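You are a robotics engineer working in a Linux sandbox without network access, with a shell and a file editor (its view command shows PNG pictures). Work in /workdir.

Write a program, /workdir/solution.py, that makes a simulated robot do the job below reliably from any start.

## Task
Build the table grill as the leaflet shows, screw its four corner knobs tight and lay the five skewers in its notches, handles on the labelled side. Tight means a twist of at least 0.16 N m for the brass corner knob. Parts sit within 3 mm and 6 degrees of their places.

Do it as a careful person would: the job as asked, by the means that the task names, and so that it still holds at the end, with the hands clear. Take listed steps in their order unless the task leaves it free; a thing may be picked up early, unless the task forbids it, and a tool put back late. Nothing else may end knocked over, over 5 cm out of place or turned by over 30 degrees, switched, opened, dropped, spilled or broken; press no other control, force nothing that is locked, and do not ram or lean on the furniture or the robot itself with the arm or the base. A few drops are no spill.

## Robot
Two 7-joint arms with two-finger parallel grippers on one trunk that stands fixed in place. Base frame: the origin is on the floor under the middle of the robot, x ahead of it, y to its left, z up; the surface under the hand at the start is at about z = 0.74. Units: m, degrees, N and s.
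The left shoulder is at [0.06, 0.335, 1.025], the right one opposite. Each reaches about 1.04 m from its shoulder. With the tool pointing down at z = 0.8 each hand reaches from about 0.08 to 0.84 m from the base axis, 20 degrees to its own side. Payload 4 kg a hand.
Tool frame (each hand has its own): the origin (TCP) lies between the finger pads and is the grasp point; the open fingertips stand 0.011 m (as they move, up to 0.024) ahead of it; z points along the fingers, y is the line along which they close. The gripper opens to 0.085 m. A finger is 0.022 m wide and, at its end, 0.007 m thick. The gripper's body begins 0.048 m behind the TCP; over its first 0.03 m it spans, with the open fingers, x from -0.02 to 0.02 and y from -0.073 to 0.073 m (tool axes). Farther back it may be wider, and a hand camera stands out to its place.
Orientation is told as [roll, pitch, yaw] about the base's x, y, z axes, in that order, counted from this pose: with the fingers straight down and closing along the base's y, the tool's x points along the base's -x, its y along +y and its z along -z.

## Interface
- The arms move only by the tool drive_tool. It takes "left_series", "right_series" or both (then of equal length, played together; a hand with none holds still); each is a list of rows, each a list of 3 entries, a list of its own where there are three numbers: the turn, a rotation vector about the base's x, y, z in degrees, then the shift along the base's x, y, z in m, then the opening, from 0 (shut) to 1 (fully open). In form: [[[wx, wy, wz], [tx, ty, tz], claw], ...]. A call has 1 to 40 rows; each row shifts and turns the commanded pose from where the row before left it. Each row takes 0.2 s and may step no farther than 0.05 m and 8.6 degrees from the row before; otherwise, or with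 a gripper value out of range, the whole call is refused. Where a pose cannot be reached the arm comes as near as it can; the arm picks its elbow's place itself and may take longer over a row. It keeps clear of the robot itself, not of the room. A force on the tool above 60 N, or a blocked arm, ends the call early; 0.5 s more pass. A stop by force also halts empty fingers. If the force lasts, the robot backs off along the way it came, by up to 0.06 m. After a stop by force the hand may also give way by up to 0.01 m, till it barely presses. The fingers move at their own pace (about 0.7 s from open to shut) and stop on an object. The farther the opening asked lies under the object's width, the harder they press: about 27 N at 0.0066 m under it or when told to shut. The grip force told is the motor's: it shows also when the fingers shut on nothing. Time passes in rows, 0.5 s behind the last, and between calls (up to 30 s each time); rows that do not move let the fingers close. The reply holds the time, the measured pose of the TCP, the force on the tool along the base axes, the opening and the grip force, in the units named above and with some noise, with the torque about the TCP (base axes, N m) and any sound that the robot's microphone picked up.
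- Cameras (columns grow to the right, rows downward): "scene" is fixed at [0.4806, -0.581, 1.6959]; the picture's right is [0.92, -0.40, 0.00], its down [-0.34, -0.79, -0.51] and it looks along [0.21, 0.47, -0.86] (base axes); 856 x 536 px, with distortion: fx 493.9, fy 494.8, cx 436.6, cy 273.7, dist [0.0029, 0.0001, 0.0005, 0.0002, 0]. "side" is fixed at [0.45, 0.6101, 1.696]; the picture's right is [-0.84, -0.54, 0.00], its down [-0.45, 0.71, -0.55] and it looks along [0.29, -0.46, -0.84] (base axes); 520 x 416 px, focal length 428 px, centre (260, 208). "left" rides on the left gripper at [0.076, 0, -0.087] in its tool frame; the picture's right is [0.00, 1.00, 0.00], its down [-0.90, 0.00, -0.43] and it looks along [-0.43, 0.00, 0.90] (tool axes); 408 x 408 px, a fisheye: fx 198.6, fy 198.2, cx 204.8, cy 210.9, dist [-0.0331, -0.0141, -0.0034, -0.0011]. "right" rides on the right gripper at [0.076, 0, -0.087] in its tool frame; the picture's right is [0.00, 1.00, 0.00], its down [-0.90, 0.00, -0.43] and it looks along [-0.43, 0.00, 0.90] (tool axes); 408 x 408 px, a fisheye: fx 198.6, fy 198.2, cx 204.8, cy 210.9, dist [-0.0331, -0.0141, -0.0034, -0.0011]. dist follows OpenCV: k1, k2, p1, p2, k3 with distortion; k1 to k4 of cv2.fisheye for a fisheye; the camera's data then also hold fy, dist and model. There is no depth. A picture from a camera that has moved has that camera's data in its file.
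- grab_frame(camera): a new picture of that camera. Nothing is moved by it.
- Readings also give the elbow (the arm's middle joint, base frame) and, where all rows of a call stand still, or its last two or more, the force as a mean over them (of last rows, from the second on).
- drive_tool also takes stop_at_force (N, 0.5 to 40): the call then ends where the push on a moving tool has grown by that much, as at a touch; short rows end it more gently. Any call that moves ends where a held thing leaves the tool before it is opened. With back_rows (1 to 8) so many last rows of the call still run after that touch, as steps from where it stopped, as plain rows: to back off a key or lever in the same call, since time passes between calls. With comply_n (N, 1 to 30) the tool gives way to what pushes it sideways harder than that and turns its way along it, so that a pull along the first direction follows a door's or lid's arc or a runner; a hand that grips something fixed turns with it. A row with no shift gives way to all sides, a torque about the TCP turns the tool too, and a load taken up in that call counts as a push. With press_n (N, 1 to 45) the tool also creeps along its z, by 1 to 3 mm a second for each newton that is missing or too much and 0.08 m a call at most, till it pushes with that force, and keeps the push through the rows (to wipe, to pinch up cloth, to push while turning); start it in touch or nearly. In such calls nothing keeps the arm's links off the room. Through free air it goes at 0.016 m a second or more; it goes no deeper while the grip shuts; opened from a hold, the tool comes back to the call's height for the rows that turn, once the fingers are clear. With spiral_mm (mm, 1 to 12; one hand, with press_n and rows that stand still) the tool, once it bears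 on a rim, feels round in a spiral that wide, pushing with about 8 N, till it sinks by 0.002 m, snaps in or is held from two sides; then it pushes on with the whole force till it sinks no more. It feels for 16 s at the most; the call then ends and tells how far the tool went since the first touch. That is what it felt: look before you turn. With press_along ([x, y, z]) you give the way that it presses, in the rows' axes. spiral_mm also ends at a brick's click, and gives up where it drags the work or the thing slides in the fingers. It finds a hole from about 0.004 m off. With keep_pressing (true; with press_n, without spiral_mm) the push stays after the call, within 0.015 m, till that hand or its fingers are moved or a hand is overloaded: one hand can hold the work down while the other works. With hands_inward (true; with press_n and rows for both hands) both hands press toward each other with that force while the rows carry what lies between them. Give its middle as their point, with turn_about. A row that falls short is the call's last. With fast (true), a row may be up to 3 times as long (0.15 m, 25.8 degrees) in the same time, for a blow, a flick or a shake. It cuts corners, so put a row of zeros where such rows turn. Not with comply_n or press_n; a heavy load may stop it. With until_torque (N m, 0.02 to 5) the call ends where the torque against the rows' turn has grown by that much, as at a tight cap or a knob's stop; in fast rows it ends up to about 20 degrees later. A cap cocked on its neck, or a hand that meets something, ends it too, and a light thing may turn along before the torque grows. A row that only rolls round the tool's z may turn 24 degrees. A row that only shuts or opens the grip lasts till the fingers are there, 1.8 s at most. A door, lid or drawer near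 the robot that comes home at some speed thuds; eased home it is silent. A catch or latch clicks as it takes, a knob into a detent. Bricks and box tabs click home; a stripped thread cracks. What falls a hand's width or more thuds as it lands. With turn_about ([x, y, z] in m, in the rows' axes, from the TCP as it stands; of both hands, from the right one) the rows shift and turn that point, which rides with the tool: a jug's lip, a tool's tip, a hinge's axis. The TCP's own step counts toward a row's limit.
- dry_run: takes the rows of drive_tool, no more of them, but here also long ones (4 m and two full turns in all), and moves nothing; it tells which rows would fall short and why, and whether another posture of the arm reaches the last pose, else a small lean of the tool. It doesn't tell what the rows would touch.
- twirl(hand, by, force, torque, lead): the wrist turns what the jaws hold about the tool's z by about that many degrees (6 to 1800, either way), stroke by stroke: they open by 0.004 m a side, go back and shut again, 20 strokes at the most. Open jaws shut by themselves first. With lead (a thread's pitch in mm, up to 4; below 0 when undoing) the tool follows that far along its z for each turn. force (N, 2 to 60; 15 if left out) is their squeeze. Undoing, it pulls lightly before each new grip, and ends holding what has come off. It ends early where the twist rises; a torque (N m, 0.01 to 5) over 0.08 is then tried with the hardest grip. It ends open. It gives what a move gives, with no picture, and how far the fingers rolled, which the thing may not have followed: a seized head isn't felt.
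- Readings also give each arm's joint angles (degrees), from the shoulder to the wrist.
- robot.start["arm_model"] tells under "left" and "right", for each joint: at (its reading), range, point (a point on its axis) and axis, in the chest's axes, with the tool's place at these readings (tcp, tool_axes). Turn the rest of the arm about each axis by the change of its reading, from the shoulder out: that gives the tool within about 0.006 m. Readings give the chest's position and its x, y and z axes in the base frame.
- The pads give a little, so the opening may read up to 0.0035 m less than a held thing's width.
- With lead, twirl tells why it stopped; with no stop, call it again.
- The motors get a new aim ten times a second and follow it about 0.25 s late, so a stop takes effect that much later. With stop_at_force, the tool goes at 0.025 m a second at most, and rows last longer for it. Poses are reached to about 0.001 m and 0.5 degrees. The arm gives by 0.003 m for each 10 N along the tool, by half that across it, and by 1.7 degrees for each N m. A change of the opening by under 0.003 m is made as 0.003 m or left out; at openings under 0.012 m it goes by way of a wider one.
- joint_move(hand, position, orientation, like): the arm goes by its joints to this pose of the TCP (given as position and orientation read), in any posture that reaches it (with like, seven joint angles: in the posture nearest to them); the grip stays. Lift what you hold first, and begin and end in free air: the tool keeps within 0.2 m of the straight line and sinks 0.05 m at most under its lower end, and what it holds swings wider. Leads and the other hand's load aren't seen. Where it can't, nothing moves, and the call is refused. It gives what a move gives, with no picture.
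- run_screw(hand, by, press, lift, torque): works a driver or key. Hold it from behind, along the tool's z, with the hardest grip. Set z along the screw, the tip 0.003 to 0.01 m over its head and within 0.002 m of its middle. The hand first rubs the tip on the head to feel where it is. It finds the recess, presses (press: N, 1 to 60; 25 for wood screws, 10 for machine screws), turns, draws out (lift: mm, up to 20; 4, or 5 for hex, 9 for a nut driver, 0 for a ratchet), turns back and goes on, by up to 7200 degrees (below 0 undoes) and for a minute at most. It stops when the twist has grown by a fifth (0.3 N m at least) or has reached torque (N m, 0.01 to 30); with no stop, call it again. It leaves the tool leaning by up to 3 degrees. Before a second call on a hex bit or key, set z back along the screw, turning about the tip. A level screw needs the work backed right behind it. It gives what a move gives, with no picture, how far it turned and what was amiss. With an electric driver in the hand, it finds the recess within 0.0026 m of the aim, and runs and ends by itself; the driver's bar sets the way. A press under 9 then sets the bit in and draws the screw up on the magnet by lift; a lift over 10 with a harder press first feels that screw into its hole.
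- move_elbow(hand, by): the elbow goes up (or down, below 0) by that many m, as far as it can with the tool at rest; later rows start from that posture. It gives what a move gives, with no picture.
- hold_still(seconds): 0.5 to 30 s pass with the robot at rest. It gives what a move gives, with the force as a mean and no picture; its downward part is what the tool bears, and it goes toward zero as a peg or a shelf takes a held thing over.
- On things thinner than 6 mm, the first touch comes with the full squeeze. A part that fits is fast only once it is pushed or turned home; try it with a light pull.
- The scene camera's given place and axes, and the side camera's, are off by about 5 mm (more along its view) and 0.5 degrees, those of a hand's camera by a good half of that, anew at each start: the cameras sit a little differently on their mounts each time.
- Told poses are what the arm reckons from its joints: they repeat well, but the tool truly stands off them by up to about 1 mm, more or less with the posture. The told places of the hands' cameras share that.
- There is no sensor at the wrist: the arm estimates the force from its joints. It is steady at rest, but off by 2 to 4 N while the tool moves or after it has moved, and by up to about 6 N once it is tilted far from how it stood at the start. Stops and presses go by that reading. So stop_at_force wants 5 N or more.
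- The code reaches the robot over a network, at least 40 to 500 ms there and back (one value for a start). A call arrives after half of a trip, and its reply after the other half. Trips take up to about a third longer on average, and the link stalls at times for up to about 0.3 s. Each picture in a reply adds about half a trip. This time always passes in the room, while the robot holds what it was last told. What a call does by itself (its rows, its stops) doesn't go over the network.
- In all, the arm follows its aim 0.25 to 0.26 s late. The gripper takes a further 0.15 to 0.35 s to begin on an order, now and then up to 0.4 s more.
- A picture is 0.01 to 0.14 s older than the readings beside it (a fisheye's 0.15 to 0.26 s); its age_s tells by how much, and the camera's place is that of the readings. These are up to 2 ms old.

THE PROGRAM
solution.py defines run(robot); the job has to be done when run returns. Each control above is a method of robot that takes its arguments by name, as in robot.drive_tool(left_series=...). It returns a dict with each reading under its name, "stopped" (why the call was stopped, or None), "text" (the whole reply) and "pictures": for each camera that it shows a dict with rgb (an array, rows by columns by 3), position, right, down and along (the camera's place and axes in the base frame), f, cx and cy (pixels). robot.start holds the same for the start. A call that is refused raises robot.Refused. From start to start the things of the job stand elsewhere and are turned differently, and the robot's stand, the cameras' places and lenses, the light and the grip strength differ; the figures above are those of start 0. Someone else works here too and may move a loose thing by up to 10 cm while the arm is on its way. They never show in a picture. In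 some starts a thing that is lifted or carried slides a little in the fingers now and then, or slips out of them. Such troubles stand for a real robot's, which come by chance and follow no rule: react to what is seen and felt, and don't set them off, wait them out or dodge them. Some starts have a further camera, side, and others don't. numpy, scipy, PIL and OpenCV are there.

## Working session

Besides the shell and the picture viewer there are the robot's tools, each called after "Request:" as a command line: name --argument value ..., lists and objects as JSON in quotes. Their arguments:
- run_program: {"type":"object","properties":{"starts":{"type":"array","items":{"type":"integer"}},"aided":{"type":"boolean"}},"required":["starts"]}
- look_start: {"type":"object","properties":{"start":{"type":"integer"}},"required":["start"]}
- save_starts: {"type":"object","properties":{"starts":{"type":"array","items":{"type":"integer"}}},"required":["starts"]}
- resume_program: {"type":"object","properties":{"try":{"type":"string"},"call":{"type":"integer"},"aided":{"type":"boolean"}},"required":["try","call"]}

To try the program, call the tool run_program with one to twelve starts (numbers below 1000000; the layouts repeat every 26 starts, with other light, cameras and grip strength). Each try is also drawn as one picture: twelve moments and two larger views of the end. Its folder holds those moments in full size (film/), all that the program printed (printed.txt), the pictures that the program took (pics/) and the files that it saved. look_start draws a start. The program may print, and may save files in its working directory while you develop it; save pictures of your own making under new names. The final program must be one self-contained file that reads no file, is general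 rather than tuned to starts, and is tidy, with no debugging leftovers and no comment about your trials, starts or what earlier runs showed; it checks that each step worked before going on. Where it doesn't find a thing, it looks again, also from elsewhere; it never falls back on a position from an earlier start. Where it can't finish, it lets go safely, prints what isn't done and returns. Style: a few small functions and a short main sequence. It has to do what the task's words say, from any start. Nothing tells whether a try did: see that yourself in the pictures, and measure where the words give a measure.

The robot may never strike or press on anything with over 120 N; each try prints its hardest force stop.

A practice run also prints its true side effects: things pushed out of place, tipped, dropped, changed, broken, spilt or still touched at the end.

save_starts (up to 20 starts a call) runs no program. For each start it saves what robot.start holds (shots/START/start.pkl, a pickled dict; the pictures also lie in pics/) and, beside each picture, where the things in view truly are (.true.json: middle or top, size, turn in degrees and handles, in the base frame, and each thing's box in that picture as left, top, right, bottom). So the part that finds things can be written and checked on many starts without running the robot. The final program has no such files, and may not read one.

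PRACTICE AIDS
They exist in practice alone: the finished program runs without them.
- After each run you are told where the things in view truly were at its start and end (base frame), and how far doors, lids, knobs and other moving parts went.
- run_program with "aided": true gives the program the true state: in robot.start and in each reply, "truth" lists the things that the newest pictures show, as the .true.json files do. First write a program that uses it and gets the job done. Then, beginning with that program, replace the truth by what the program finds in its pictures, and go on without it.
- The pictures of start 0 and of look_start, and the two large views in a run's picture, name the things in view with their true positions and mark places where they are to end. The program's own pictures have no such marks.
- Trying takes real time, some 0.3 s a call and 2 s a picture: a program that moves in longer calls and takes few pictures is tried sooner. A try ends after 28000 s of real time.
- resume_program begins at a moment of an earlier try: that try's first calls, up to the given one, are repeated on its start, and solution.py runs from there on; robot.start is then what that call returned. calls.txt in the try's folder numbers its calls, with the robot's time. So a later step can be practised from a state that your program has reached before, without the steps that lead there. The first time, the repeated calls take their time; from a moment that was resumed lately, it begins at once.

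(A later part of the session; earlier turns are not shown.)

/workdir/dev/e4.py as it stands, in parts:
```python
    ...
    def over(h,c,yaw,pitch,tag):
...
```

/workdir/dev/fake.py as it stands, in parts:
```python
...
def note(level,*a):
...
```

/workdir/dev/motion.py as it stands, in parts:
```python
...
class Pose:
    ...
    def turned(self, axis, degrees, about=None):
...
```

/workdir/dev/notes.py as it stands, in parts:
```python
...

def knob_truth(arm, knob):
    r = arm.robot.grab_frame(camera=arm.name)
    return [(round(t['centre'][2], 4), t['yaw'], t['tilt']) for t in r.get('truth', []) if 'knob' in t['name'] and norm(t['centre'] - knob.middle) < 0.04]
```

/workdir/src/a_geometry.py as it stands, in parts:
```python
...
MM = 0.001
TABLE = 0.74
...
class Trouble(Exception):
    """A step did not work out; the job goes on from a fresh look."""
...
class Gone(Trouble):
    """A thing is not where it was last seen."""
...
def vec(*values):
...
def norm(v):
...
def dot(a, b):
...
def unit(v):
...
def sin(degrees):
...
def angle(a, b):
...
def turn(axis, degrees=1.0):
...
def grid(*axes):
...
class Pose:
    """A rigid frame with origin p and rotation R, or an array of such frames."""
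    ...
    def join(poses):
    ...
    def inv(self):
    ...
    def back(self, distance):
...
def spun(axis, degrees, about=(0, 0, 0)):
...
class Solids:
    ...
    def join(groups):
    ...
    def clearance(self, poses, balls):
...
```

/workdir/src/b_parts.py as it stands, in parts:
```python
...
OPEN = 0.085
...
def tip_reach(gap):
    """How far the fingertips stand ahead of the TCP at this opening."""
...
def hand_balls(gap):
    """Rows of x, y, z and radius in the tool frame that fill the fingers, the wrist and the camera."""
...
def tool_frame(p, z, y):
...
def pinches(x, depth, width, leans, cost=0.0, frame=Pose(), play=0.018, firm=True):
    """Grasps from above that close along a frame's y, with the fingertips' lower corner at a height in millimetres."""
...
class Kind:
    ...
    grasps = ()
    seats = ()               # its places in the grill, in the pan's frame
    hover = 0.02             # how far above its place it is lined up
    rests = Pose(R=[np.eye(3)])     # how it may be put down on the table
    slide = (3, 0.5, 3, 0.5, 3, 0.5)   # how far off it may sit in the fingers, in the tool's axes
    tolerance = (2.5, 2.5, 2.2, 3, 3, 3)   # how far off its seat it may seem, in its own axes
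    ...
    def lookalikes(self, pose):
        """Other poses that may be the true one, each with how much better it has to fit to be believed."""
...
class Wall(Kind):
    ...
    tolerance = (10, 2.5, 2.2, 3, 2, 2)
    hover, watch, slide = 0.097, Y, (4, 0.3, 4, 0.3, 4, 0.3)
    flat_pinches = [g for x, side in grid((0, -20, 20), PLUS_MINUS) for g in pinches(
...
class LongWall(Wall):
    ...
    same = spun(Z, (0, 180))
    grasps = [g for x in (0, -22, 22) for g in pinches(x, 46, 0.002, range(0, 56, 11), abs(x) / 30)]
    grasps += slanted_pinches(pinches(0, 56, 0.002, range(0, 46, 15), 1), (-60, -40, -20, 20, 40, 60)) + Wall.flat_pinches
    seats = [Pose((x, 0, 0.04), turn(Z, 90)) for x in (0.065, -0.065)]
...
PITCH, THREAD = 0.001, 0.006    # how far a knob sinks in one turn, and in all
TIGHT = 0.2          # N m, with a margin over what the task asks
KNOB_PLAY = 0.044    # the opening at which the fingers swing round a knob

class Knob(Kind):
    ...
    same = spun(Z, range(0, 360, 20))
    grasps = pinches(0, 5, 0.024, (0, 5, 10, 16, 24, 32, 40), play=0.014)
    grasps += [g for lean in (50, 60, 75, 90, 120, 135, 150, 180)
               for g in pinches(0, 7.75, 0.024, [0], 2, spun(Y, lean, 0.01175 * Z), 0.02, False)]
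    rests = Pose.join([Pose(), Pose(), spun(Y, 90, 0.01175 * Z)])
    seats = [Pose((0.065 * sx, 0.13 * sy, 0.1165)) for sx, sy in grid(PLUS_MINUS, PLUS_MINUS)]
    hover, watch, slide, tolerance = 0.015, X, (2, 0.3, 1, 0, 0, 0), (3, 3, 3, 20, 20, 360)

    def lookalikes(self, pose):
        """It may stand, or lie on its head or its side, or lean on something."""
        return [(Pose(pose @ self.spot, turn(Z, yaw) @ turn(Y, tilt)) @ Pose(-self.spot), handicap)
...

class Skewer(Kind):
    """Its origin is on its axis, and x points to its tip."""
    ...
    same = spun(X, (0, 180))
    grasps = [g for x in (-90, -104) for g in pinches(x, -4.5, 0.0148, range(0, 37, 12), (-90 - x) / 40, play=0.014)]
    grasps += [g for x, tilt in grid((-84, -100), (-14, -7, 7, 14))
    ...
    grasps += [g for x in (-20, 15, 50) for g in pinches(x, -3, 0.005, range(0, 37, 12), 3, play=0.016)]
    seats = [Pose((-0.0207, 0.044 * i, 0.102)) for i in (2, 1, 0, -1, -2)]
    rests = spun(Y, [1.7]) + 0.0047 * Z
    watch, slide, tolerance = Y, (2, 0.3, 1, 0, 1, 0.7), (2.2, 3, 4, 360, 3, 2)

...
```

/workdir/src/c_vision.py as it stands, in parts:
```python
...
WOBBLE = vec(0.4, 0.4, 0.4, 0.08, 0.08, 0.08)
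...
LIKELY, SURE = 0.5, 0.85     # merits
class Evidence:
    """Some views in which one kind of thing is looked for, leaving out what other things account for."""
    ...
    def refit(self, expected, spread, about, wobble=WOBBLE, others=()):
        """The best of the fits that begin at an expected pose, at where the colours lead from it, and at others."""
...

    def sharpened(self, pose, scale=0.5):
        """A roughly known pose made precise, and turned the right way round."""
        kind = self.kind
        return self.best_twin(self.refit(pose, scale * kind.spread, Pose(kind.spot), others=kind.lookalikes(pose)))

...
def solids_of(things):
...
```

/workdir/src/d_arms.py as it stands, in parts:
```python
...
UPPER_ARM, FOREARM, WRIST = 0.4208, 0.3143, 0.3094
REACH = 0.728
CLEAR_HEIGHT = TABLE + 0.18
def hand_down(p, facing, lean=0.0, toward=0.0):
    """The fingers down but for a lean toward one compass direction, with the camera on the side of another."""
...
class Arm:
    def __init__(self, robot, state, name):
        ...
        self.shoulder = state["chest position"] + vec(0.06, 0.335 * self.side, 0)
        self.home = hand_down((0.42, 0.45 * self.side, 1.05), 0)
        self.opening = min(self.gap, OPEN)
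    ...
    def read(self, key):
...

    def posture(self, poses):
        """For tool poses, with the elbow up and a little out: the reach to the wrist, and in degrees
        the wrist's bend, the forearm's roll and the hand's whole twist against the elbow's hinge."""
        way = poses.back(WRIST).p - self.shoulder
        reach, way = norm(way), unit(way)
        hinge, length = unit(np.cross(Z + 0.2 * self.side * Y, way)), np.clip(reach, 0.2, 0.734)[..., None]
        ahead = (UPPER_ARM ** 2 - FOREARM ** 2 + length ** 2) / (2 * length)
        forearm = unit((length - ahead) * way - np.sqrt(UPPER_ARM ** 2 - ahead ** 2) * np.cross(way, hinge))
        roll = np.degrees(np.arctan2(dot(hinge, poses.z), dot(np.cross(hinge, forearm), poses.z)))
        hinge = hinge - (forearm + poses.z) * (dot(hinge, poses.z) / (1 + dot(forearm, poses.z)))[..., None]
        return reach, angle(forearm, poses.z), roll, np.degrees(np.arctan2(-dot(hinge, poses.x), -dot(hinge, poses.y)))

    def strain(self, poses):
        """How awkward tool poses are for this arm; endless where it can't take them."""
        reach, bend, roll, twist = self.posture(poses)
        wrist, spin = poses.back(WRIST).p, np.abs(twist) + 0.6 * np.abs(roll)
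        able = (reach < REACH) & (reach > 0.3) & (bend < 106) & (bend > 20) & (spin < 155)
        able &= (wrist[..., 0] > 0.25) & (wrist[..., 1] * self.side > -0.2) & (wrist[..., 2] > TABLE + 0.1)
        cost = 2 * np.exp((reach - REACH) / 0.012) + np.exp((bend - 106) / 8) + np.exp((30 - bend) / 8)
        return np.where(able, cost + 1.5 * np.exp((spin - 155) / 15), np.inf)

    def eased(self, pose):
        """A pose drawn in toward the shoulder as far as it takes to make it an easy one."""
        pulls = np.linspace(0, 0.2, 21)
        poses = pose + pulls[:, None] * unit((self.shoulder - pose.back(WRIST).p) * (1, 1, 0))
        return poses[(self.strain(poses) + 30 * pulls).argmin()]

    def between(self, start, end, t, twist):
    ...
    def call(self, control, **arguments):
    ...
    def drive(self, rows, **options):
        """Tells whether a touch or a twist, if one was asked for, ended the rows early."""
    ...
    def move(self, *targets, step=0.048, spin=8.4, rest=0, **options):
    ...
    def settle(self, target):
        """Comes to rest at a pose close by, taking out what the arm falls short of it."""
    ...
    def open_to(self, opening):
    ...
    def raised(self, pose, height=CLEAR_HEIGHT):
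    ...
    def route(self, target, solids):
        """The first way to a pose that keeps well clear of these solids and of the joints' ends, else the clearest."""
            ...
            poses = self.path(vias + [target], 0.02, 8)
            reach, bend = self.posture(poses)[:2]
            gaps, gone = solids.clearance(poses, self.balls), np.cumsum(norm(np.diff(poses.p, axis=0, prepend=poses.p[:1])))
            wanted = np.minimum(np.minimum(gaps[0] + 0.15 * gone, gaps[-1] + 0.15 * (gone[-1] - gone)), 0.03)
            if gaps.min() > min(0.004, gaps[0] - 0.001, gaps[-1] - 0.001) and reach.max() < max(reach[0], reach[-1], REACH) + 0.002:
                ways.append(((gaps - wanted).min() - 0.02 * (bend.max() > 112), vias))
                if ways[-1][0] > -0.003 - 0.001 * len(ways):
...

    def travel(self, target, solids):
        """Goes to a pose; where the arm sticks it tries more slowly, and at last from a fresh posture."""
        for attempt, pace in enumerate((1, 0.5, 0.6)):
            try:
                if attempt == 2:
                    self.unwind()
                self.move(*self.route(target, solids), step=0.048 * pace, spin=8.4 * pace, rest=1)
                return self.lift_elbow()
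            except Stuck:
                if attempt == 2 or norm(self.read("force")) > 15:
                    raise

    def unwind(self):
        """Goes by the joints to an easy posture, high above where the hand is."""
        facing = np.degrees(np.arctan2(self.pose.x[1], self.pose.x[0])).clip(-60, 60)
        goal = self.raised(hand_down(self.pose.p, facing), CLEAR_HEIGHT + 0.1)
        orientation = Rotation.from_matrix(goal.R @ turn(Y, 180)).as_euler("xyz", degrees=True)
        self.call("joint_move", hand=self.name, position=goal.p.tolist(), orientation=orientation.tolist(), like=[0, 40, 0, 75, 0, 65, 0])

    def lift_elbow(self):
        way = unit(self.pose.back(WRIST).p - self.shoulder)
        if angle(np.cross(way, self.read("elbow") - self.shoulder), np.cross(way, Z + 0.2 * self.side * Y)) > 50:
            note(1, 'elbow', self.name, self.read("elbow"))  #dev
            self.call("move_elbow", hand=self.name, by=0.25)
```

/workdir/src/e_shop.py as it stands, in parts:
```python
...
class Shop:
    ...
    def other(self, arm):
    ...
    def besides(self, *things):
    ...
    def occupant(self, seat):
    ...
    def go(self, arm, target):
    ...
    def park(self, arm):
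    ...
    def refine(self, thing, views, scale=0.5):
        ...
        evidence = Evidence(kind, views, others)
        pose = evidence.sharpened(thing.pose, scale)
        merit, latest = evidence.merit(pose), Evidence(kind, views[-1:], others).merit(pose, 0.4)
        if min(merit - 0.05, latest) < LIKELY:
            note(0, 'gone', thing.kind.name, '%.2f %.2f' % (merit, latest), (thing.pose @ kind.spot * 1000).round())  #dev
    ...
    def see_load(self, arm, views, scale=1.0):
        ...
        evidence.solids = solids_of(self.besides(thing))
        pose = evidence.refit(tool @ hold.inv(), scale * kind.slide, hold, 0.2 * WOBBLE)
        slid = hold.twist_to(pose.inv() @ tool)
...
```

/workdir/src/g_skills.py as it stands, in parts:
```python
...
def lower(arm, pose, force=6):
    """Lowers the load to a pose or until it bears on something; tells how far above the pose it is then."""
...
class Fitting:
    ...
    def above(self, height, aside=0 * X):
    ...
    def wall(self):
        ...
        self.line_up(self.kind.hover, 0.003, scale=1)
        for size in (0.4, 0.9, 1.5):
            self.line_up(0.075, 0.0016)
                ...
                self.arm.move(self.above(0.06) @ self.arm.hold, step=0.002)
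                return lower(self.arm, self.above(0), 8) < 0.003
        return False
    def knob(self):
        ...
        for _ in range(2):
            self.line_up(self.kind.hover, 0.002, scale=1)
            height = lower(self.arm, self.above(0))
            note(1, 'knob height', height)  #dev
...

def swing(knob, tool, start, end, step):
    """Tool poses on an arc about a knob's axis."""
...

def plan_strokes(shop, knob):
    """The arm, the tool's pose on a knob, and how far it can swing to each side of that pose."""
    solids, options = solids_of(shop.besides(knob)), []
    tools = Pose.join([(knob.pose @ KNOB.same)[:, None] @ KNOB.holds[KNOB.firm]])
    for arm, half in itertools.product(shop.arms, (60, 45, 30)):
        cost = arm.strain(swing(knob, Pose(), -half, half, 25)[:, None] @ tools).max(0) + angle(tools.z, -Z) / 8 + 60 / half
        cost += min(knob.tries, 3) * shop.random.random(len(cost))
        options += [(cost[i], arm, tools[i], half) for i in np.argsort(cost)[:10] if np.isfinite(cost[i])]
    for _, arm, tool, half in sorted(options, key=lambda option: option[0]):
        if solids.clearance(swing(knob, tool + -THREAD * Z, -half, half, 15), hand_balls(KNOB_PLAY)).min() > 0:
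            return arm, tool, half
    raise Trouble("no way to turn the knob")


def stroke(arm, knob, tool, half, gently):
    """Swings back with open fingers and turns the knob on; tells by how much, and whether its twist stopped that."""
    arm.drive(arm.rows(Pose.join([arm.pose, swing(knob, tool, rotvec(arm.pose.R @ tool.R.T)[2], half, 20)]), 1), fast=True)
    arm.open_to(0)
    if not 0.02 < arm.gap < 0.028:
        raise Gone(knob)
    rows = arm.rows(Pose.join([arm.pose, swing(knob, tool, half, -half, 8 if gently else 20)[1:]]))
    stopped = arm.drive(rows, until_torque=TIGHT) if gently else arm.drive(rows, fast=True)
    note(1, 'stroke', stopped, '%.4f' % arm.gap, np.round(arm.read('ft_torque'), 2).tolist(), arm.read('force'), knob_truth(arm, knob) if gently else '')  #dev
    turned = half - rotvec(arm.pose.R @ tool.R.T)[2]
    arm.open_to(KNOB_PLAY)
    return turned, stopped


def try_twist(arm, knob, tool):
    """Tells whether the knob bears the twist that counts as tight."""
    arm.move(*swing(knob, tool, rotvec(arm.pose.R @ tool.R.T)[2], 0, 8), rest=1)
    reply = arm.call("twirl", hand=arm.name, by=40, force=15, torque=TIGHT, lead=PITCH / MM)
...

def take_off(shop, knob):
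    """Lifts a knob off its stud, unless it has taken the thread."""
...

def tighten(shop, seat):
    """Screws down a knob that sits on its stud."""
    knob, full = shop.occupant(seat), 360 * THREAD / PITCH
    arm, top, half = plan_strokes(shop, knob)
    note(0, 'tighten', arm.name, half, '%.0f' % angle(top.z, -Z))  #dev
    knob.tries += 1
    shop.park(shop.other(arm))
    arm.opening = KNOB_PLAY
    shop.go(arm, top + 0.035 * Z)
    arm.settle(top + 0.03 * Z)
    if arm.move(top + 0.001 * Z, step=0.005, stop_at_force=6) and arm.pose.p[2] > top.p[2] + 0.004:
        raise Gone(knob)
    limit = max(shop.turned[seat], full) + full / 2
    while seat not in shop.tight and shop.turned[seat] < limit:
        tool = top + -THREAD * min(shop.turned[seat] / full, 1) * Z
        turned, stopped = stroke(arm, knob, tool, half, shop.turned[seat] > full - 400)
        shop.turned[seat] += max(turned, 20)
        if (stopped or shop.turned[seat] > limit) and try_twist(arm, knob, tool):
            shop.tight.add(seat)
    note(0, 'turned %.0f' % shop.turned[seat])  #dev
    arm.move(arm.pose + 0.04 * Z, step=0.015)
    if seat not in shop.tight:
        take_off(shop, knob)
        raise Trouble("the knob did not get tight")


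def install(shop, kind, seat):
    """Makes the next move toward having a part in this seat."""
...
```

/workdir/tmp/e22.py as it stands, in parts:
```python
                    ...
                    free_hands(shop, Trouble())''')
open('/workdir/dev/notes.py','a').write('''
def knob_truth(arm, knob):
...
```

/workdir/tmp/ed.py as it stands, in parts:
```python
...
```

View /workdir/tmp/o.png

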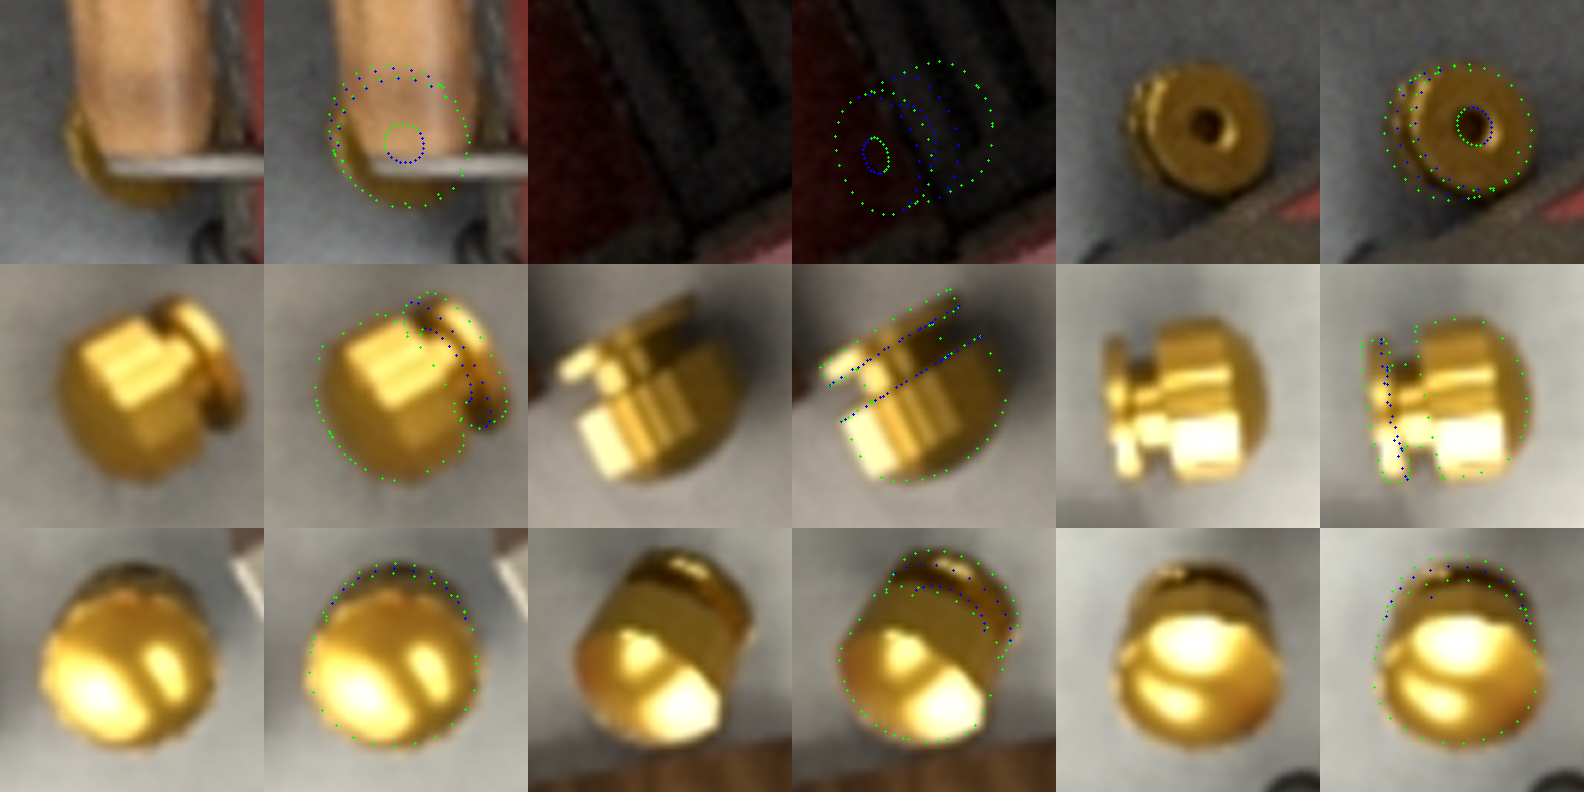

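```bash
cd /workdir && cat > tmp/e1.py <<'E'
exec(open('/workdir/tmp/ed.py').read())
# ---- arms
sub(D,'''        self.home = hand_down((0.42, 0.45 * self.side, 1.05), 0)''','''        self.home = hand_down((0.46, 0.51 * self.side, 1.0), 0)''')
between(D,'    def posture(self, poses):','    def eased(','''    def posture(self, poses):
        """For tool poses, with the elbow up and a little out: the reach to the wrist, and in degrees the wrist's bend,
        the forearm's roll, the hand's whole twist against the elbow's hinge and the upper arm's stoop."""
        way = poses.back(WRIST).p - self.shoulder
        reach, way = norm(way), unit(way)
        hinge, length = unit(np.cross(Z + 0.2 * self.side * Y, way)), np.clip(reach, 0.2, 0.734)[..., None]
        ahead = (UPPER_ARM ** 2 - FOREARM ** 2 + length ** 2) / (2 * length)
        forearm = unit((length - ahead) * way - np.sqrt(UPPER_ARM ** 2 - ahead ** 2) * np.cross(way, hinge))
        roll = np.degrees(np.arctan2(dot(hinge, poses.z), dot(np.cross(hinge, forearm), poses.z)))
        hinge = hinge - (forearm + poses.z) * (dot(hinge, poses.z) / (1 + dot(forearm, poses.z)))[..., None]
        twist = np.degrees(np.arctan2(-dot(hinge, poses.x), -dot(hinge, poses.y)))
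        return reach, angle(forearm, poses.z), roll, twist, angle(way, Z) - np.degrees(np.arccos(ahead[..., 0] / UPPER_ARM))

    def cramp(self, poses):
        """By how many degrees tool poses take the wrist or the shoulder too near to where they stop or flip over."""
        _, bend, roll, _, stoop = self.posture(poses)
        return np.max([bend - 106, 20 - bend, np.abs(roll) - 90, 8 - stoop], axis=0)

    def strain(self, poses):
        """How awkward tool poses are for this arm; endless where it can't take them."""
        (reach, _, roll, twist, _), cramp = self.posture(poses), self.cramp(poses)
        wrist, spin = poses.back(WRIST).p, np.abs(twist) + 0.6 * np.abs(roll)
        able = (reach < REACH) & (reach > 0.35) & (cramp < 0) & (spin < 155)
        able &= (wrist[..., 0] > 0.25) & (wrist[..., 1] * self.side > -0.2) & (wrist[..., 2] > TABLE + 0.1)
        return np.where(able, 2 * np.exp((reach - REACH) / 0.012) + 1.5 * np.exp(cramp / 8) + 1.5 * np.exp((spin - 155) / 15), np.inf)

''')
sub(D,'''            reach, bend = self.posture(poses)[:2]
''','''            reach, cramp = self.posture(poses)[0], self.cramp(poses)
''')
sub(D,'0.02 * (bend.max() > 112)','0.02 * (cramp.max() > max(cramp[0], 0) + 6)')
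between(D,'    def travel(','    def lift_elbow','''    def travel(self, target, solids):
        """Goes to a pose; where the arm sticks it tries more slowly, and at last from a fresh posture."""
        for attempt, pace in enumerate((1, 0.5, 0.6)):
            joints = self.read("joint angles")
            try:
                if attempt == 2 or min(joints[1], joints[5]) < -15:
                    self.unwind(solids)
                self.move(*self.route(target, solids), step=0.048 * pace, spin=8.4 * pace, rest=1)
                return self.lift_elbow()
            except Stuck:
                if attempt == 2 or norm(self.read("force")) > 15:
                    raise

    def reckon(self, joints):
        """The tool's poses for rows of joint angles."""
        model, pose = self.state["arm_model"][self.name], Pose(self.state["chest position"], np.transpose(self.state["chest axes"]))
        for point, axis, changes in zip(model["point"], model["axis"], (joints - model["at"]).T):
            pose = pose @ spun(axis, changes, point)
        return pose @ Pose(model["tcp"], np.transpose(model["tool_axes"]))

    def unwind(self, solids):
        """Goes up and then by its joints to an easy posture, in short stages and in the order that keeps clearest."""
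        with contextlib.suppress(Trouble):
            self.move(*self.route(self.raised(self.pose, CLEAR_HEIGHT + 0.05), solids), rest=1)
        start, easy = vec(*self.read("joint angles")), vec(-15, 25, 0, 80, 0, 70, 0)
        halfways = start + (easy - start) * np.repeat(grid(*[(0.5, 0, 1)] * 3), (1, 3, 3), axis=1)
        ways = [np.vstack([np.linspace(start, halfway, 16), np.linspace(halfway, easy, 16)]) for halfway in halfways]
        way = max(ways, key=lambda way: solids.clearance(self.reckon(way), self.balls).clip(-1, 0.05).sum())
        note(0, 'unwind', self.name, start, way[16], solids.clearance(self.reckon(way), self.balls).min())  #dev
        for joints, pose in zip(way[3::4], self.reckon(way[3::4])):
            orientation = Rotation.from_matrix(pose.R @ turn(Y, 180)).as_euler("xyz", degrees=True)
            self.call("joint_move", hand=self.name, position=pose.p.tolist(), orientation=orientation.tolist(), like=joints.tolist())

''')
# ---- parts
sub(B,'    hover = 0.02 ','    hover = 0.03 ')
sub(B,'''    grasps = [g for x in (0, -22, 22) for g in pinches(x, 46, 0.002, range(0, 56, 11), abs(x) / 30)]
''','''    grasps = [g for x, depth in grid((0, -22, 22), (38, 46)) for g in pinches(x, depth, 0.002, range(0, 56, 11), abs(x) / 30 + depth / 8 - 4.75)]
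''')
between(B,'    grasps = pinches(0, 5, 0.024','    rests = Pose.join([Pose(), Pose(), spun(Y','''    grasps = [g for depth in (2, 5) for g in pinches(0, depth, 0.024, (0, 5, 10, 16, 24, 32, 40), 0.8 * (depth - 2), play=0.014)]
    grasps += [g for skew, step in ((0, 15), (30, 30), (-30, 30), (60, 60), (-60, 60), (90, 360), (-90, 360)) for lean in range(0, 181, step)
               for g in pinches(0, 7.75, 0.024, [0], 3 + 4 * abs(sin(2 * skew)), spun(Y, lean, 0.01175 * Z) @ spun(X, skew, 0.01175 * Z),
                                0.016 + 0.006 * (skew % 90 > 0), False)]
''')
sub(B,'hover, watch, slide, tolerance = 0.015, X, (2, 0.3, 1, 0, 0, 0), (3, 3, 3, 20, 20, 360)','hover, watch, slide, tolerance = 0.025, X, (0, 0, 4, 0, 0, 0), (3, 3, 3, 20, 20, 360)')
between(B,'        """It may stand, or lie on its head','class Skewer','''        """It may stand or lean, and unless it is on a stud it may lie on its head or its side, where its edges show less well."""
        ways = ((0, 360, 0), (45, 45, 0.15), (180, 360, -0.06), (90, 15, -0.08))[:2 if pose.p[2] > TABLE + 0.1 else 4]
        return [(Pose(pose @ self.spot, turn(Z, yaw) @ turn(Y, tilt)) @ Pose(-self.spot), handicap)
                for tilt, step, handicap in ways for yaw in range(0, 360, step)]


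''')
between(B,'    grasps = [g for x in (-90, -104)','    seats = [Pose((-0.0207','''    grasps = [g for x, depth in grid((0, -20, 20, 50), (-13, -3)) for g in pinches(
        x, depth, 0.005, range(0, 37, 12), abs(x) / 15 + 2 * (depth > -5), play=0.014)]
    grasps += [g for x in (-90, -104) for g in pinches(x, -4.5, 0.0148, range(0, 37, 12), 5, play=0.014, firm=False)]
    grasps += [g for x, tilt in grid((-84, -100), (-14, -7, 7, 14))
               for g in pinches(x, -3.2, 0.0148, range(0, 46, 9), 6 + abs(tilt) / 7, spun(X, tilt), 0.0065, False)]
''')
sub(B,'watch, slide, tolerance = Y, (2, 0.3, 1, 0, 1, 0.7), (2.2, 3, 4, 360, 3, 2)','hover, watch, slide, tolerance = 0.05, Y, (1.5, 0.3, 4, 0, 3, 0.5), (2.2, 3, 4, 360, 3, 2)')
sub(B,'''    slide = (3, 0.5, 3, 0.5, 3, 0.5)   # how far off it may sit in the fingers, in the tool's axes''','''    slide = (2, 0.5, 4, 0.5, 3, 0.5)   # how far off it may sit in the fingers: across, between them, down, and about these''')
sub(B,'Y, (4, 0.3, 4, 0.3, 4, 0.3)','Y, (3, 0.3, 5, 0.4, 4, 0.4)')
# ---- shop
sub(E,'''        pose = evidence.refit(tool @ hold.inv(), scale * kind.slide, hold, 0.2 * WOBBLE)''','''        pose = evidence.refit(tool @ hold.inv(), scale * kind.slide, tool_frame(hold.p, -Z, hold.y), 0.2 * WOBBLE)''')
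sub(E,'''        pose = evidence.sharpened(thing.pose, scale)
        merit, latest = evidence.merit(pose), Evidence(kind, views[-1:], others).merit(pose, 0.4)
        if min(merit - 0.05, latest) < LIKELY:''','''        seats = [(pose, -0.03) for pose in (self.pan.pose @ seat for seat in kind.seats) if norm(pose.p - thing.pose.p) < 0.012]
        pose = evidence.sharpened(thing.pose, scale, seats)
        merit, latest = evidence.merit(pose), Evidence(kind, views[-1:], others).merit(pose, 0.4)
        if min(merit - 0.05, latest + 0.2 * len(seats)) < LIKELY:''')
sub(C,'def sharpened(self, pose, scale=0.5):','def sharpened(self, pose, scale=0.5, guesses=()):')
sub(C,'others=kind.lookalikes(pose)))','others=[*kind.lookalikes(pose), *guesses]))')
# ---- skills
sub(G,'for size in (0.4, 0.9, 1.5):','for size in (0.4, 0.9, 1.5, 2.5):')
sub(G,'return lower(self.arm, self.above(0), 8) < 0.003','return any(lower(self.arm, self.above(0), 8) < 0.003 for _ in range(3))')
sub(G,'''        self.line_up(self.kind.hover, 0.002, scale=1)
        lower(self.arm, self.above(0.002))''','''        self.line_up(self.kind.hover, 0.004, scale=1)
        self.line_up(0.02, 0.002)
        lower(self.arm, self.above(0.002))''')
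between(G,'def swing(knob','def take_off','''def plan_strokes(shop, knob):
    """The arm, the tool's pose on a knob's head, and how far it can roll to each side of that pose."""
    solids, options = solids_of(shop.besides(knob)), []
    lean, toward, flip = grid(range(0, 25, 2), range(0, 360, 10), (0, 180)).T
    tools = hand_down(knob.pose @ (0.013 * Z), toward + flip, lean, toward).back(tip_reach(0.024) - 0.006)
    for arm, half in itertools.product(shop.arms, (120, 84, 60, 48, 36)):
        rolls = spun(Z, np.linspace(-half, half, 9))
        cost = arm.strain(tools[:, None] @ rolls).max(1) + lean * sin(min(half, 90)) / 3 + 120 / half
        cost += min(knob.tries, 3) * shop.random.random(len(cost))
        options += [(cost[i], arm, tools[i], half, rolls) for i in np.argsort(cost)[:10] if np.isfinite(cost[i])]
    for _, arm, tool, half, rolls in sorted(options, key=lambda option: option[0]):
        if solids.clearance(tool @ rolls + -THREAD * Z, hand_balls(KNOB_PLAY)).min() > 0:
            return arm, tool, half
    raise Trouble("no way to turn the knob")


def run_down(arm, tool, half, strokes):
    """Turns a loose knob by some strokes, each begun by rolling back with open fingers."""
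    def roll(degrees, opening):
        return [[(0 * X).tolist(), [0, 0, 0], opening / OPEN]] + [[(degrees * tool.z).tolist(), [0, 0, 0], opening / OPEN]] * (half // 12)

    arm.settle(tool @ spun(Z, half))
    arm.opening = 0
    arm.drive((roll(-24, KNOB_PLAY) + roll(24, 0)) * strokes, fast=True)
    note(1, 'strokes', '%.4f' % arm.gap, np.round(arm.read('ft_torque'), 2).tolist(), arm.read('force'), knob_truth(arm))  #dev
    gripped = 0.02 < arm.gap < 0.029
    arm.open_to(KNOB_PLAY)
    return gripped


''')
between(G,'def tighten(shop, seat):','def install','''def tighten(shop, seat):
    """Screws down a knob that sits on its stud: quickly while it must be loose, then feeling for the twist."""
    knob, full = shop.occupant(seat), 360 * THREAD / PITCH
    arm, top, half = plan_strokes(shop, knob)
    note(0, 'tighten', arm.name, half, '%.0f' % angle(top.z, -Z))  #dev
    knob.tries += 1
    shop.park(shop.other(arm))
    arm.opening = KNOB_PLAY
    shop.go(arm, top @ spun(Z, half) + 0.03 * Z)
    if arm.move(top @ spun(Z, half), step=0.005, stop_at_force=6) and arm.pose.p[2] > top.p[2] + 0.004:
        raise Gone(knob)
    while strokes := int(min(full - 400 - shop.turned[seat], 400) // (2 * half)):
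        if not run_down(arm, top + -THREAD * shop.turned[seat] / full * Z, half, strokes):
            raise Gone(shop.pan if shop.turned[seat] else knob)
        shop.turned[seat] += 2 * half * strokes
    arm.move(top @ spun(Z, -min(half, 45)) + -THREAD * shop.turned[seat] / full * Z, rest=1)
    reply = arm.call("twirl", hand=arm.name, by=1200, force=15, torque=TIGHT, lead=PITCH / MM)
    note(0, 'twirl', shop.turned[seat], arm.state['stopped'], arm.state.get('fingers rolled'), knob_truth(arm))  #dev
    arm.open_to(KNOB_PLAY)
    arm.move(arm.pose + 0.04 * Z, step=0.015)
    if "rose" not in str(reply["stopped"]):
        take_off(shop, knob)
        raise Trouble("the knob did not get tight")
    shop.tight.add(seat)


''')
sub(B,'KNOB_PLAY = 0.044    # the opening at which the fingers swing round a knob','KNOB_PLAY = 0.034    # the opening at which the fingers roll round a knob')
sub('/workdir/dev/notes.py','''def knob_truth(arm, knob):''','''def knob_truth(arm):''')
sub('/workdir/dev/notes.py','''return [(round(t['centre'][2], 4), t['yaw'], t['tilt']) for t in r.get('truth', []) if 'knob' in t['name'] and norm(t['centre'] - knob.middle) < 0.04]''','''return [(t['centre'], t['yaw']) for t in r.get('truth', []) if 'knob' in t['name'] and norm(t['centre'] - arm.pose.p) < 0.04 or 'pan' in t['name']]''')
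E
python3 tmp/e1.py && cat dev/fake.py
```

```text
"""Kinematic stand-in for the robot: tests planning and flow on the true layouts."""
import sys; sys.path.insert(0,'/workdir/dev')
from pk import *
import pk
exec(open('/workdir/dev/data.py').read())
import json,traceback
class Fake:
    class Refused(Exception): pass
    def __init__(s,start,truth):
        s.start={k:v for k,v in pickle.load(open(f'/workdir/shots/{start%26}/start.pkl','rb')).items() if k not in('pictures','arm_model','truth')}
        s.state=dict(s.start); s.start['chest position']=s.state['chest position']=np.array(s.start['chest position'])
        s.arms={n:Arm(s,s.state,n) for n in('left','right')}; s.true=truth; s.held={}; s.hits={}; s.turn=collections.Counter(); s.hook=None
        for a in s.arms.values(): s.put(a,a.pose)
    def put(s,a,pose):
        n=a.name; s.state[n+'_position']=np.array(pose.p); s.state[n+'_orientation']=Rotation.from_matrix(pose.R@turn(Y,180)).as_euler('xyz',degrees=True)
        reach,bend,roll,twist=a.posture(pose); s.state[n+'_joint angles']=[0,0,0,0,0,0,a.side*float(twist)]
        way=unit(pose.back(WRIST).p-a.shoulder); hinge=unit(np.cross(Z+0.2*a.side*Y,way)); L=min(reach,0.734); ah=(UPPER_ARM**2-FOREARM**2+L*L)/(2*L)
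        s.state[n+'_elbow']=a.shoulder+ah*way+np.sqrt(max(UPPER_ARM**2-ah*ah,0))*np.cross(way,hinge)
        if n in s.held:
            t,h=s.held[n]; new=pose@h.inv()
            if t.kind is PAN:
                if n=='left':
                    step=levelled(new)@t.pose.inv()
                    for o in s.true:
                        if o is t or o.seat: o.pose=step@o.pose
            elif not t.seat: t.pose=new
        return reach,bend
    def check(s,a):
        mine=s.held.get(a.name,(None,))[0]; pose=a.pose; balls=hand_balls(round(a.gap,3))
        for t in s.true:
            if t is mine or (mine is not None and mine.kind is PAN and t.seat): continue
            g=t.solids.gaps(pose,balls).min(initial=1)
            if g<-0.0025 and not(t.kind is KNOB and norm(t.middle-pose.p)<0.02): s.hit('hand',a,t,g)
            if mine is not None and not mine.seat and t.kind is not BENCH and not(mine.kind is KNOB and t.kind is PAN):
                g=t.solids.gaps(mine.pose,mine.kind.hull).min(initial=1)
                if g<-0.0046: s.hit(mine.kind.name,a,t,g)
        o=s.arms['right' if a.name=='left' else 'left']; g=Solids.of_balls(o.body).gaps(Pose(),a.body).min(initial=1)
        if g<0.0: s.hit('arm',a,Thing(PAN,Pose()),g)
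    def hit(s,what,a,t,g):
        k=(what,a.name,t.kind.name,int(s.state['time']//30)*30); s.hits[k]=min(s.hits.get(k,0),round(float(g)*1000,1)); note(1,'HIT',k,'%.1f'%(g*1000),(a.pose.p*1000).round(),(t.middle*1000).round(),[f.name for f in traceback.extract_stack() if f.filename[-11:-9] in('g_',) or 'g_skills' in f.filename][-3:])
    def grip(s,a,opening):
        n=a.name
        if opening>0:
            if n in s.held: s.release(s.held.pop(n)[0])
            s.state[n+'_finger_gap']=opening; return
        if n in s.held or a.gap==0: return
        s.state[n+'_finger_gap']=0.0
        for t in s.true:
            if t.kind is PAN:
                if min(norm(t.pose.inv()@a.pose.p-(-0.0618,y,0.108)) for y in(-.127,.127))<0.004: s.held[n]=(t,t.pose.inv()@a.pose); s.state[n+'_finger_gap']=0.0156
            elif t.kind in PARTS and norm(t.middle-a.pose.p)<0.2:
                tw=((t.pose@t.kind.same)[:,None]@t.kind.picks); tw=Pose.join([tw]).twist_to(a.pose)
                d=norm(tw*((1,1,1,.3,.3,.3) if not(t.kind is KNOB and t.seat) else (1,1,.3,0,0,0))); i,g=divmod(d.argmin(),len(t.kind.grasps))
                if d.min()<6:
                    gr=t.kind.grasps[g]; s.state[n+'_finger_gap']=gr.width
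                    if not(t.kind is KNOB and t.seat): t.seat=None; s.held[n]=(t,t.kind.same[i]@gr.hold)
                    else: s.held[n]=(t,Pose())
                    return
    def release(s,t):
        pan=[o for o in s.true if o.kind is PAN][0]
        for seat in t.kind.seats:
            if not t.seat and norm((pan.pose@seat).p-t.pose.p)<0.005: t.pose=t.kind.like(pan.pose@seat,t.pose); t.seat=True
        if not t.seat and t.kind is not PAN: t.pose=t.pose+Z*(TABLE-(t.pose@t.kind.corners)[:,2].min()) if t.kind is not SKEWER else t.pose+0.0015*Z
    def reply(s,stopped=None,text=''):
        return dict(s.state,stopped=stopped,text=text)
    def drive_tool(s,left_series=None,right_series=None,fast=False,until_torque=None,**o):
        S={n:r for n,r in(('left',left_series),('right',right_series)) if r}; text=''
        for i in range(len(next(iter(S.values())))):
            s.state['time']+=0.2
            for n,rows in S.items():
                w,t,c=rows[i]; a=s.arms[n]
                assert len(rows)<=40 and norm(vec(*w))<=8.6*(1+2*fast) and norm(vec(*t))<=0.05*(1+2*fast),(w,t)
                s.grip(a,c*OPEN); new=Pose(a.pose.p+t,turn(vec(*w))@a.pose.R); reach,bend,_,tw=a.posture(new)
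                if reach>0.7345 or bend>117 or abs(tw)>178: note(0,'FAKE reach %.3f bend %.0f twist %.0f'%(reach,bend,tw)); return s.reply(None,'out of reach')
                s.put(a,new)
                k=s.held.get(n,(None,))[0]
                if k is not None and k.kind is KNOB and k.seat:
                    s.turn[k]-=w[2]
                    if s.turn[k]>2130: return s.reply('the twist rose')
                elif i%2==0 or i==len(rows)-1: s.check(a)
                if s.hook and s.hook(s,a): return s.reply('the held thing left the tool')
        s.state['time']+=1.0
        return s.reply()
    def twirl(s,hand,**o):
        k=min((t for t in s.true if t.kind is KNOB),key=lambda t:norm(t.middle-s.arms[hand].pose.p))
        if s.turn[k]>2130 and k.pose.p[2]>0.855: k.pose=k.pose+-0.006*Z
        return s.reply('rose' if s.turn[k]>2130 else None)
    def move_elbow(s,**o): return s.reply()
    def joint_move(s,hand,position,orientation,like):
        s.put(s.arms[hand],Pose(position,Rotation.from_euler('xyz',orientation,degrees=True).as_matrix()@turn(Y,180))); return s.reply()
LOG=[]
def note(level,*a):
    line='%5.0f c%3.0f '%(R.state['time'],time.process_time()-T0)+' '.join(map(str,a))
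    if level==0: LOG.append(line)
    if DEBUG and level<=int(DEBUG): sys.stdout.write(line+'\n')
pk.note=note; pk.start_notes=lambda shop:None; pk.knob_truth=lambda *a:''; pk.print=lambda *a:note(0,'!!',*a)
class V:
    def __init__(s,arm): s.arm=arm; s.camera=arm.pose@MOUNT; s.correction=Pose()
def nearest(thing): return min((t for t in R.true if t.kind is thing.kind),key=lambda t:norm(t.middle-thing.middle))
def find_parts(self,views,places=None):
    for t in R.true:
        if t.kind in PARTS and self.missing(t.kind) and all(norm(o.middle-t.middle)>0.008 for o in self.things if o.kind is t.kind): self.things.append(Thing(t.kind,t.pose))
def find_pan(self):
    self.survey(SURVEYS[0]); self.pan=Thing(PAN,[t for t in R.true if t.kind is PAN][0].pose); self.things=[self.pan]
    for arm in self.arms[::-1]: self.pan_views(arm)
    return []
def find_furniture(self,views):
    self.things+=[Thing(t.kind,t.pose) for t in R.true if t.kind in(BENCH,LEAFLET)]; self.bench=self.things[1]
def refine(self,thing,views,scale=0.5):
    t=nearest(thing)
    if norm(t.middle-thing.middle)>0.015: raise Gone(thing)
    thing.pose=thing.kind.like(t.pose,thing.pose)
def see_load(self,arm,views,scale=1):
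    arm.load.pose=arm.load.kind.like(R.held[arm.name][0].pose,arm.load.pose); arm.hold=arm.load.pose.inv()@arm.pose
Shop.find_parts,Shop.find_pan,Shop.find_furniture,Shop.refine,Shop.see_load=find_parts,find_pan,find_furniture,refine,see_load
Shop.look=lambda self,arm:V(arm); Shop.register=lambda self,views:self.place_pan(nearest(self.pan).pose); pk.table_colour=lambda v:1
FULL=pickle.load(open('/workdir/tmp/layouts.pkl','rb'))
def world(start):
    return [Thing(KINDS[n],Pose(p,Rm)) for n,p,Rm in FULL[start%26]]
def play(start,change=None,hook=None):
    global R,T0
    T0=time.process_time(); LOG.clear(); truth=world(start)
    if change: change(truth)
    R=Fake(start,truth); R.hook=hook; run(R)
    ok=sum(bool(t.seat) for t in truth)==15 and sum(v>2130 for v in R.turn.values())==4
    plans=[l for l in LOG if ' plan ' in l]; bad=[l for l in LOG if '!! While' in l or 'drawn' in l or 'FAKE' in l or 'Not done' in l]
    cost=[float(l.split(' True ')[0].split()[-1]) for l in plans if ' True ' in l]
    out='%d %s t%.0f c%.0f relays %d slides %d maxcost %.1f'%(start,'ok' if ok else 'FAILED',R.state['time'],time.process_time()-T0,sum(' False ' in l for l in plans)//2,sum(' slide ' in l for l in LOG),max(cost,default=0))
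    sys.stdout.write(out+(' HITS %s'%R.hits if R.hits else '')+''.join('\n      '+l[:150] for l in bad[:6])+'\n'); sys.stdout.flush()
    return ok
if __name__=='__main__':
    for s in map(int,sys.argv[1].split(',')): play(s)
```

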